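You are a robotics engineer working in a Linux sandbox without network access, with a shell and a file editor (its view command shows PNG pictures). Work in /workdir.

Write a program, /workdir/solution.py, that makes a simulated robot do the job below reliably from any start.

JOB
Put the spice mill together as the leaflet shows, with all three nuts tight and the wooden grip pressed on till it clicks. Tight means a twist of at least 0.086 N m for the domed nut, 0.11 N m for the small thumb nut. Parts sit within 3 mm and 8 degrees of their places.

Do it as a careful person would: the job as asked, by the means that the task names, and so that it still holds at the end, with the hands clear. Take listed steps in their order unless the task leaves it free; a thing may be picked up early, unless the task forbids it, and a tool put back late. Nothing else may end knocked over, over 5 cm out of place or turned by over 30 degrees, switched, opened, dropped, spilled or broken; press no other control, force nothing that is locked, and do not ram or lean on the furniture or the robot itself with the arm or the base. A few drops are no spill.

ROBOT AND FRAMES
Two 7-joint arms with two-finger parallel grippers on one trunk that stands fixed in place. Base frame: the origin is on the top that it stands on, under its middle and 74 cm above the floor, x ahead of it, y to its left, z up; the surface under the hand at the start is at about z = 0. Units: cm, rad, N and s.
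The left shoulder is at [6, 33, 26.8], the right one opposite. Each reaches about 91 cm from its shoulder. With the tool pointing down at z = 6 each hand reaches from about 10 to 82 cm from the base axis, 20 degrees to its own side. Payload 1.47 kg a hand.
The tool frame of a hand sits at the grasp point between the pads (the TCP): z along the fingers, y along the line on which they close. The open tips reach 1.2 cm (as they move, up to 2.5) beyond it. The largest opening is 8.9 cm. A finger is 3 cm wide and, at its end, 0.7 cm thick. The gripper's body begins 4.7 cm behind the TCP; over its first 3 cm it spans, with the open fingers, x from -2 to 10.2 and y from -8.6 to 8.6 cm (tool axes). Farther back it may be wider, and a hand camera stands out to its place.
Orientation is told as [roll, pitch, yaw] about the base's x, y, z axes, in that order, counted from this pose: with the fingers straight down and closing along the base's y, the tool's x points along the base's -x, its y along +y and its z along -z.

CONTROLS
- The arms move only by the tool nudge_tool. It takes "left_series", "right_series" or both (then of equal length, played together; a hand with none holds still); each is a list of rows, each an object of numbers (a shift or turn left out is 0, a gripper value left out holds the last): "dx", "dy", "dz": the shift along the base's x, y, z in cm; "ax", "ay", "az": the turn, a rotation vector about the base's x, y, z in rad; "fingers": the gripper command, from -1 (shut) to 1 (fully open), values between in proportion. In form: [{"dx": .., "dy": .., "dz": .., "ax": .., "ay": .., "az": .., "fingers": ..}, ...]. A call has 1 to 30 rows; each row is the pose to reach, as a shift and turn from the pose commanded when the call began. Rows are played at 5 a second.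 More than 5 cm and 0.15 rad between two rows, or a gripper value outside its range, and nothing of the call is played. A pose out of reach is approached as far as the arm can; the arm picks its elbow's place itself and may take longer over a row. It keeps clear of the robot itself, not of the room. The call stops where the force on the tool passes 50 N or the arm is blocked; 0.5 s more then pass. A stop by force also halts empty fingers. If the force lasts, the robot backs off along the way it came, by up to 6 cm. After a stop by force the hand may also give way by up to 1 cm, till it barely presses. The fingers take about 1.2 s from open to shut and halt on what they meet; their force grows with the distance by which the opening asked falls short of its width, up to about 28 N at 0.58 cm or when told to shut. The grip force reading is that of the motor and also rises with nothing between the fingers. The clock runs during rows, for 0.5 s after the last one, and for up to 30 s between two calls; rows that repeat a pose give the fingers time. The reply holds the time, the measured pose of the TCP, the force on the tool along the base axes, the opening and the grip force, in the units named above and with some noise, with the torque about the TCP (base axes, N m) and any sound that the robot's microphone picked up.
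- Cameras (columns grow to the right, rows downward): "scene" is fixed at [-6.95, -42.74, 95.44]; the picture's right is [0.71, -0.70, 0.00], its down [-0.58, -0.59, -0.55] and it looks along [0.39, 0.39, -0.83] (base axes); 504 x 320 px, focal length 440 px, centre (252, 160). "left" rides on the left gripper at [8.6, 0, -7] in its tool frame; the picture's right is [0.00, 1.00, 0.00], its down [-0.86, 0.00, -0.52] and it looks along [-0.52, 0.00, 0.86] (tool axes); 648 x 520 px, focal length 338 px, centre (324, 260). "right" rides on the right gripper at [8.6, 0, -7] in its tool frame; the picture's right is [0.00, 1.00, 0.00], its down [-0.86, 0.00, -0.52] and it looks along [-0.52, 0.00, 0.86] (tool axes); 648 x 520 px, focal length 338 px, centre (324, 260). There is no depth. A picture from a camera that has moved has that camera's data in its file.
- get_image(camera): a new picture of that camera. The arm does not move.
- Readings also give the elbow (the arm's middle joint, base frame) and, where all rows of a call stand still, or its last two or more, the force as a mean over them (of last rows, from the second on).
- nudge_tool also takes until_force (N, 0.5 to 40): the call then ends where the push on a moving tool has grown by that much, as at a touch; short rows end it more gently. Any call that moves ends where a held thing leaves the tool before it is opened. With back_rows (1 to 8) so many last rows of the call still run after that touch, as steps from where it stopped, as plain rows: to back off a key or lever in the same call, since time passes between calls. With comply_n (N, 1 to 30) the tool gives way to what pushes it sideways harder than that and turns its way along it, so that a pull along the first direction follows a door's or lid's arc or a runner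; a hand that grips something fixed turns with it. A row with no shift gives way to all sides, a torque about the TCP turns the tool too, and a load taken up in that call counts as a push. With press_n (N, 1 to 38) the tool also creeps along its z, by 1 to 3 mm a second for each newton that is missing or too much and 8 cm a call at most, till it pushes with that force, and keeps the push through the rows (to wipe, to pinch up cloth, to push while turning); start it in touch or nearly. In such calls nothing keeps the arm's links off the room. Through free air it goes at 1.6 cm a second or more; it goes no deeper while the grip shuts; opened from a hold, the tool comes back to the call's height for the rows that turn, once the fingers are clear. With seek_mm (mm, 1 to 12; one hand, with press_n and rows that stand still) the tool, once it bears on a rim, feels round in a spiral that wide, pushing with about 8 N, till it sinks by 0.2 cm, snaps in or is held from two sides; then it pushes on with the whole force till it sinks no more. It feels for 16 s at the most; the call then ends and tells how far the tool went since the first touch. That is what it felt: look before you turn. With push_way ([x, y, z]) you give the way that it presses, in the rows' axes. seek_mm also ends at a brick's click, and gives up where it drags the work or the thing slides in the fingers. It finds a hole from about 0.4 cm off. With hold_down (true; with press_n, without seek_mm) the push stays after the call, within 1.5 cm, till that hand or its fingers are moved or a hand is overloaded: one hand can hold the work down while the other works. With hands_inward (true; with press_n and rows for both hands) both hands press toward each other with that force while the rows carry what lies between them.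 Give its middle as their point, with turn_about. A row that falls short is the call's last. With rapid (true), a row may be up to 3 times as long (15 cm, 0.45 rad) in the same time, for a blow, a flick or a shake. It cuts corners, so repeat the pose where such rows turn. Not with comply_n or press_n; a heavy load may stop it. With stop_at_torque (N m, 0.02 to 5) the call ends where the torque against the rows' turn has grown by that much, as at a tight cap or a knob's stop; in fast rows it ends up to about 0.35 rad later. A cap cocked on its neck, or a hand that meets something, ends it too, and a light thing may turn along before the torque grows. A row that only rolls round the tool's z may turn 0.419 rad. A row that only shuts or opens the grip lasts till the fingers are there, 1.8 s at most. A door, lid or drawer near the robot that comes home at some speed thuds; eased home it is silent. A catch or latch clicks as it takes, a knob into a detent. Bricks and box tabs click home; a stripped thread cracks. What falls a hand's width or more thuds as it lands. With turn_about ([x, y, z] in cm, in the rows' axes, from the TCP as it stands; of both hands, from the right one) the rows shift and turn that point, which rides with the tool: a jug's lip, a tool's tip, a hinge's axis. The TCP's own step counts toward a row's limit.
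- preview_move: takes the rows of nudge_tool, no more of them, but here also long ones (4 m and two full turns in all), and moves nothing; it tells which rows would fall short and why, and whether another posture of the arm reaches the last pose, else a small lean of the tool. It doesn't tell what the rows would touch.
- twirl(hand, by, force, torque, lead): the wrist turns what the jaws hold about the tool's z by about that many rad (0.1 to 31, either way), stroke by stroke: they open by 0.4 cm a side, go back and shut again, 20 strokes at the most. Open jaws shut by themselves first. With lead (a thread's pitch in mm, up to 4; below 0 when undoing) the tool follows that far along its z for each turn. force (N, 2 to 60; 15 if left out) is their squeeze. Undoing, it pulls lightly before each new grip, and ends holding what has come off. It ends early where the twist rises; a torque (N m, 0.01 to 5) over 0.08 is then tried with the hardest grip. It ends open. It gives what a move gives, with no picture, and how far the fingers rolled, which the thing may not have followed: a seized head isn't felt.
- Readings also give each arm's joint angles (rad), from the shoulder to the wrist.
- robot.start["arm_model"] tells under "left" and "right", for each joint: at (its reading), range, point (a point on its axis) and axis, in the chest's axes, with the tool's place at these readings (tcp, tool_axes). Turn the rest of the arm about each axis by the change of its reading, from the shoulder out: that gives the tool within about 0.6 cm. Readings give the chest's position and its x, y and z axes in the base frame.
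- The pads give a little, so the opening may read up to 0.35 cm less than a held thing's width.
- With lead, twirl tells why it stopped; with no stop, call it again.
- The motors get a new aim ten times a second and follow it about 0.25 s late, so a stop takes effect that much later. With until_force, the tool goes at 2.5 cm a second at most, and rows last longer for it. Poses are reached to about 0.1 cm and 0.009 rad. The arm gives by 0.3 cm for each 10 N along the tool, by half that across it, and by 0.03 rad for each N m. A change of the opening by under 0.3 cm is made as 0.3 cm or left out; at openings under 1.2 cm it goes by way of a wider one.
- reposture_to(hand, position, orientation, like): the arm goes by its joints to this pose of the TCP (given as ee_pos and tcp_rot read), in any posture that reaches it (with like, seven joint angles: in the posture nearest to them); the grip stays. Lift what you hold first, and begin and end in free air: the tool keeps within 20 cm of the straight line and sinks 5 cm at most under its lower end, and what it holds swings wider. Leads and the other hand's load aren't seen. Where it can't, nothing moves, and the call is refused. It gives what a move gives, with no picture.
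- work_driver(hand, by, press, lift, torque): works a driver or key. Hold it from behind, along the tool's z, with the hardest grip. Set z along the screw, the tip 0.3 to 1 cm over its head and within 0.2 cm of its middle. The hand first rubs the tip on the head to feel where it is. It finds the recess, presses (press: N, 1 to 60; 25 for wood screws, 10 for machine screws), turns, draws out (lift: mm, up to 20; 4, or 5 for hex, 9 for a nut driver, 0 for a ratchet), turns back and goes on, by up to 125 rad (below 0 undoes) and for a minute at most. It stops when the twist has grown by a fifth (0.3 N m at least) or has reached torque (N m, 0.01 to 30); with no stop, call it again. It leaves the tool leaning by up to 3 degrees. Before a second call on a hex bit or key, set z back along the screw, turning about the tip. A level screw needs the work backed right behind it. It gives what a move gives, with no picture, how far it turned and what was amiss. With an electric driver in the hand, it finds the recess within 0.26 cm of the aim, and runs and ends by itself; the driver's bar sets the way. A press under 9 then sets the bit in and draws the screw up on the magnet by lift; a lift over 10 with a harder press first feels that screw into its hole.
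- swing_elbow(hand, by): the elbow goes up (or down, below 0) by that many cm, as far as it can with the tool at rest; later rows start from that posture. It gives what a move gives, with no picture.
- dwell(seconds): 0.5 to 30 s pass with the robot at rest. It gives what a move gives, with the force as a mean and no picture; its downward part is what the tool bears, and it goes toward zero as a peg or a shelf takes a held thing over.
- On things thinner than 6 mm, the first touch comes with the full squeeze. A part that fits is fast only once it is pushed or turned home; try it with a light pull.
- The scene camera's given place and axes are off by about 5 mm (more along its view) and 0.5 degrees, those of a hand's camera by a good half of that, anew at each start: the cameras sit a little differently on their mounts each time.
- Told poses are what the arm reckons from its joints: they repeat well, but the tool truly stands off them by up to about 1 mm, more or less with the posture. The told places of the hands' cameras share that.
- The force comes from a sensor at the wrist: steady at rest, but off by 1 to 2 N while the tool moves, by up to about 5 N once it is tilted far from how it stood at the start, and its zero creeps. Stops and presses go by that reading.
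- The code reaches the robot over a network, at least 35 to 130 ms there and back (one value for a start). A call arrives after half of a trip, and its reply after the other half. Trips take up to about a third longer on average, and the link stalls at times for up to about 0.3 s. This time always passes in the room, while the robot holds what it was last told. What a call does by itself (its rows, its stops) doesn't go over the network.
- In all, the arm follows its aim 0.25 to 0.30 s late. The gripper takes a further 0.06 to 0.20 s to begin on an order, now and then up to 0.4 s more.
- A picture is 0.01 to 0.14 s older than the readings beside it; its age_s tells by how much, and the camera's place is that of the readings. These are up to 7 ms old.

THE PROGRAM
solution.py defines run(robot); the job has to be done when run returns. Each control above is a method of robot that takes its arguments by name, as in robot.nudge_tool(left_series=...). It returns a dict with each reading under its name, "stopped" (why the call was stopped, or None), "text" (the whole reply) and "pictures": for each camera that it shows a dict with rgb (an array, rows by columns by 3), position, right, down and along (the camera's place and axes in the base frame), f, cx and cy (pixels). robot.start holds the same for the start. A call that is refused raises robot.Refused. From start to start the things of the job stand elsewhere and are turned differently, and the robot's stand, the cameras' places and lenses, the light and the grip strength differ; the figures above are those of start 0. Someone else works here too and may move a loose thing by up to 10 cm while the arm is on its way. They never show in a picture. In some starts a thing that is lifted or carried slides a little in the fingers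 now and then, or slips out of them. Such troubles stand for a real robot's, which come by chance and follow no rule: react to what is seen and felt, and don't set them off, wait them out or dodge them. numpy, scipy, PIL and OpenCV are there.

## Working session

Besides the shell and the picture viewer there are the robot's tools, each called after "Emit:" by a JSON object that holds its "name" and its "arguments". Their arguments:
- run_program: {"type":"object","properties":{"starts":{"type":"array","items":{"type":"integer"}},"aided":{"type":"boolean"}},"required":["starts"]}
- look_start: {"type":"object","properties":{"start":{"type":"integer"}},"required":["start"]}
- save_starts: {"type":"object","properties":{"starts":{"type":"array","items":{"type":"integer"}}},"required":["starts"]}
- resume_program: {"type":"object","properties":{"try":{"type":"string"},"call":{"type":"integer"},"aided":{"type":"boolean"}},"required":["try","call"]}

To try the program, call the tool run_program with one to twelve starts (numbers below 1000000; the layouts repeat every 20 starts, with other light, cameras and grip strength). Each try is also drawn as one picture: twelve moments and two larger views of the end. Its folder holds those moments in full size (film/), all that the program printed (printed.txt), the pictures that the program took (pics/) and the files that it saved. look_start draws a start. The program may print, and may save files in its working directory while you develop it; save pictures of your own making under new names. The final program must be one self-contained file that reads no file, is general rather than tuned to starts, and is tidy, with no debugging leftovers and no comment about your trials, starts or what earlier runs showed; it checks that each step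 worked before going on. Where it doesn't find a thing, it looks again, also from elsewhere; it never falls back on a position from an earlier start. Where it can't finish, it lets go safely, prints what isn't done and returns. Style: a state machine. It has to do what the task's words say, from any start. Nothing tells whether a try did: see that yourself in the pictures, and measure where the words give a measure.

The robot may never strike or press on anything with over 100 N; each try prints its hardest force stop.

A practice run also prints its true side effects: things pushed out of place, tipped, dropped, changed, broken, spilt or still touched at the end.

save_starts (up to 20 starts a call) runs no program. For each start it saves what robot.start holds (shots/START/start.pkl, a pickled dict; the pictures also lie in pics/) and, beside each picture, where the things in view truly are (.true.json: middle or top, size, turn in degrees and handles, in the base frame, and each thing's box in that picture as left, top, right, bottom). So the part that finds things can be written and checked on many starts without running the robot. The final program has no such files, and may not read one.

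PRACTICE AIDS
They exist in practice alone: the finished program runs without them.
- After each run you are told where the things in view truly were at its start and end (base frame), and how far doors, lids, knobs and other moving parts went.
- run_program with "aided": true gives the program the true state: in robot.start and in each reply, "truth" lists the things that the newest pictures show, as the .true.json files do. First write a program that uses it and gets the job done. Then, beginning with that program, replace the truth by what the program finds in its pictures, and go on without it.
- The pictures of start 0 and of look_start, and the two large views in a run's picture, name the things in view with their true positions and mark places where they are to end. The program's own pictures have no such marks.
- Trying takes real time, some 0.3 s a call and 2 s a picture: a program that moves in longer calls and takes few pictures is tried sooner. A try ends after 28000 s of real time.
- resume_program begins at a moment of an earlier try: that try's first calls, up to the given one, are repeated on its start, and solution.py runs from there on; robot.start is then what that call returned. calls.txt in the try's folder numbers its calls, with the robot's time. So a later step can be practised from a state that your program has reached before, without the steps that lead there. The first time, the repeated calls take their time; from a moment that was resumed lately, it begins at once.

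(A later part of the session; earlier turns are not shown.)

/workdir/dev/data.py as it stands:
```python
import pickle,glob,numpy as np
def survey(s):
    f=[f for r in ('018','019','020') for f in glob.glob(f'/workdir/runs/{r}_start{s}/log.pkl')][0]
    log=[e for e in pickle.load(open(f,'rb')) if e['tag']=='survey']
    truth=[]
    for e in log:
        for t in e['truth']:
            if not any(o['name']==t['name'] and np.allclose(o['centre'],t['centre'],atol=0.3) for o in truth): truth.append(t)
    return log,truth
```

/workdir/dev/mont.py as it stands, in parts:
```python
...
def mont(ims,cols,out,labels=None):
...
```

```bash
cd /workdir; cat dev/run_e.py; cat dev/layouts.py; python -c "
import sys; sys.path.insert(0,'dev')
from data import *
log,tr=survey(0)
for t in tr: print(t)
print(log[0]['pic'].keys(), log[0]['last'].keys())
"
```

```text
import time
AL=np.array([-0.518,0,0.855])
SURVEY=[(40,4,36,0.1,0.15),(42,36,36,1.3,0.45),(24,52,38,1.9,0.55),(20,22,40,1.5,0.2),(22,24,38,3.1,0.3),(32,22,36,4.5,0.6)]
def run(robot):
    st={'last':robot.start}; print('begin',time.time())
    L=Arm(robot,'left',st); Rr=Arm(robot,'right',st)
    L.kin=Kin(robot.start,'left'); Rr.kin=Kin(robot.start,'right')
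    try:
        st['last']=robot.nudge_tool(left_series=[dict(fingers=-0.9)],right_series=[dict(fingers=-0.9)])
        goto(Rr,[20,-55,32],down(-2.0))
        for A,sg in ((L,1),(Rr,-1)):
            for x,y,D,yaw,lean in SURVEY:
                R=down(sg*yaw,lean); goto(A,np.array([x,sg*y,0])-R@AL*D-R@CAM_P,R); A.pic('survey')
            goto(A,[20,sg*55,32],down(sg*2.0+(3.14 if 0 else 0)))
        box=[t for e in st['log'] for t in e['truth'] if 'mill box' in t['name']][0]
        turn=-np.radians((box['yaw']+90+180)%360-180)
        if abs(turn)>0.5:
            A=L; c=np.array([*box['centre'][:2],0]); az=np.arctan2(c[1]-33,c[0]-6); y0=az+np.pi-turn/2
            goto(A,c+[0,0,26],down(y0)); A.grip(7.6); A.move(c+[0,0,13],down(y0)); A.move(c+[0,0,7.35+tip(6.4)],down(y0),until_force=5); A.grip(0); A.show('ring')
            n=int(abs(turn)/0.14)+1; A.rows([dict(az=turn*i/n,dz=0.1) for i in range(1,n+1)]); A.show('turned')
            A.grip(7.6); A.move(A.p+[0,0,14]); truth(A,'mill box')
    finally:
        save(st); print('end',time.time())
import json,glob,numpy as np
def layout(s):
    out=[]
    for f in sorted(glob.glob(f'shots/{s}/pics/*.true.json')):
        d=json.load(open(f)); d=d['things'] if isinstance(d,dict) else d
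        for t in d:
            if not any(o['name']==t['name'] and o['centre']==t['centre'] for o in out): out.append(t)
    return out
if __name__=='__main__':
    import cv2
    from mont import mont
    ims=[]
    for s in range(20):
        im=np.full((300,520,3),255,np.uint8); P=lambda x,y:(int(260-y*4),int(290-x*4))
        for y in (-33,33): cv2.circle(im,P(6,y),25,(0,0,0),1)
        for t in layout(s):
            if 'size' not in t or 'yaw' not in t: continue
            c=t['centre']; a=np.radians(t['yaw']); u=np.array([np.cos(a),np.sin(a)]); v=np.array([-u[1],u[0]])
            q=np.array([P(*(c[:2]+i*u*t['size'][0]/2+j*v*t['size'][1]/2)) for i,j in ((1,1),(1,-1),(-1,-1),(-1,1))])
            col=(0,160,0) if 'board' in t['name'] else (0,0,255) if t.get('tilt',0)>5 else (120,60,0)
            cv2.polylines(im,[q],True,col,1)
            if 'board' not in t['name']: cv2.putText(im,{'small thumb nut':'n','domed nut':'d','wooden crank grip':'g','spacer collar':'co','crank washer':'w'}.get(t['name'],'')+(str(t['tilt']) if t.get('tilt',0)>5 else ''),(q[:,0].max(),q[:,1].min()+5),0,.35,col)
        cv2.putText(im,str(s),(5,20),0,.7,(0,0,0),2); cv2.rectangle(im,(0,0),(519,299),(0,0,0)); ims.append(im)
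    mont(ims,4,'m1.png')
{'name': 'spice mill box', 'centre': [38.5, 3.7, 4.8], 'size': [17.6, 13.0, 9.5], 'yaw': -88.0, 'tilt': 0, 'foot_top_z': [0.0, 9.5]}
{'name': 'spice drawer', 'centre': [25.6, 20.5, 2.4], 'size': [5.6, 11.0, 3.2], 'yaw': -90.0, 'tilt': 0, 'foot_top_z': [0.8, 4.0]}
{'name': 'mill spindle', 'centre': [41.5, 19.3, 7.4], 'size': [1.2, 1.2, 13.3], 'yaw': -90.0, 'tilt': 0, 'foot_top_z': [0.8, 14.1]}
{'name': 'cone burr', 'centre': [43.4, 24.7, 1.8], 'size': [3.1, 3.1, 2.0], 'yaw': 61.0, 'tilt': 0, 'foot_top_z': [0.8, 2.8]}
{'name': 'ring burr', 'centre': [43.9, 38.1, 1.6], 'size': [4.8, 6.2, 2.0], 'yaw': 84.0, 'tilt': 18, 'foot_top_z': [-0.1, 3.4]}
{'name': 'red hopper', 'centre': [28.0, 32.0, 3.3], 'size': [15.8, 7.8, 5.0], 'yaw': 0.0, 'tilt': 0, 'foot_top_z': [0.8, 5.8]}
{'name': 'hopper cover', 'centre': [33.4, -34.5, 1.9], 'size': [7.8, 7.8, 2.6], 'yaw': 5.0, 'tilt': 11, 'foot_top_z': [-0.2, 4.1]}
{'name': 'spacer collar', 'centre': [27.6, -20.4, 1.3], 'size': [2.6, 2.6, 1.0], 'yaw': 171.0, 'tilt': 0, 'foot_top_z': [0.8, 1.8]}
{'name': 'iron crank', 'centre': [45.0, -28.3, 2.0], 'size': [10.6, 2.2, 2.4], 'yaw': -2.0, 'tilt': 0, 'foot_top_z': [0.8, 3.2]}
{'name': 'crank washer', 'centre': [22.5, -15.0, 2.0], 'size': [2.3, 2.3, 0.3], 'yaw': -90.0, 'tilt': 0, 'foot_top_z': [1.8, 2.1]}
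{'name': 'small thumb nut', 'centre': [22.5, -25.8, 1.8], 'size': [2.2, 2.2, 2.0], 'yaw': -90.0, 'tilt': 0, 'foot_top_z': [0.8, 2.8]}
{'name': 'small thumb nut', 'centre': [26.2, -29.9, 1.8], 'size': [2.2, 2.2, 2.0], 'yaw': 74.0, 'tilt': 0, 'foot_top_z': [0.8, 2.8]}
{'name': 'domed nut', 'centre': [47.4, -16.2, 1.6], 'size': [2.6, 2.6, 2.2], 'yaw': -80.0, 'tilt': 32, 'foot_top_z': [-0.2, 3.4]}
{'name': 'wooden crank grip', 'centre': [44.2, -35.5, 1.3], 'size': [2.6, 2.6, 3.5], 'yaw': -98.0, 'tilt': 88, 'foot_top_z': [-0.6, 3.2]}
{'name': 'spice mill leaflet', 'centre': [58.4, 9.3, 13.3], 'size': [42.0, 19.3, 26.5], 'yaw': -91.0, 'tilt': 0, 'foot_top_z': [0.0, 26.5]}
{'name': 'burr board', 'centre': [32.5, 26.5, 1.9], 'size': [22.0, 28.0, 3.8], 'yaw': -90.0, 'tilt': 0, 'foot_top_z': [0.0, 3.8]}
{'name': 'yellow napkin', 'centre': [59.1, 47.2, 2.1], 'corners': [[64.1, 57.1, 0.6], [57.9, 57.3, 0.4], [52.1, 41.0, 1.5], [58.2, 37.3, 0.1]], 'top_z': 6.8, 'own_corners': [[64.1, 57.1, 0.6], [58.9, 49.1, 0.1], [58.2, 37.3, 0.1], [59.7, 49.0, 6.4]], 'lies_open': 0.17}
{'name': 'crank board', 'centre': [32.5, -22.5, 1.3], 'size': [22.0, 28.0, 2.5], 'yaw': -90.0, 'tilt': 0, 'foot_top_z': [0.0, 2.5]}
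dict_keys(['position', 'right', 'down', 'along', 'f', 'cx', 'cy', 'age_s', 'rgb']) dict_keys(['stopped', 'text', 'clock', 'left_ee_pos', 'left_tcp_rot', 'left_ft_force', 'left_ft_torque', 'left_grip_width', 'left_gripper_force', 'left_joint angles', 'left_elbow', 'right_ee_pos', 'right_tcp_rot', 'right_ft_force', 'right_ft_torque', 'right_grip_width', 'right_gripper_force', 'right_joint angles', 'right_elbow', 'chest position', 'chest axes'])
```

View /workdir/start0/pics/000_scene.png

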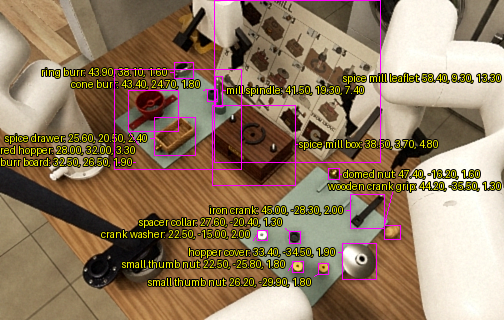

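```bash
cd /workdir; cat > dev/see.py <<'E'
import sys; sys.path.insert(0,'dev')
from data import *; from mont import *
s=int(sys.argv[1]); idx=[int(a) for a in sys.argv[2:]]
log,tr=survey(s)
mont([log[i]['pic']['rgb'][:,:,::-1] for i in idx],3,'m2.png',idx)
E
python dev/see.py 0 0 1 2 3 4 5; cp m2.png m3.png; python dev/see.py 0 6 7 8 9 10 11; python dev/layouts.py
```

```text
(no output)
```

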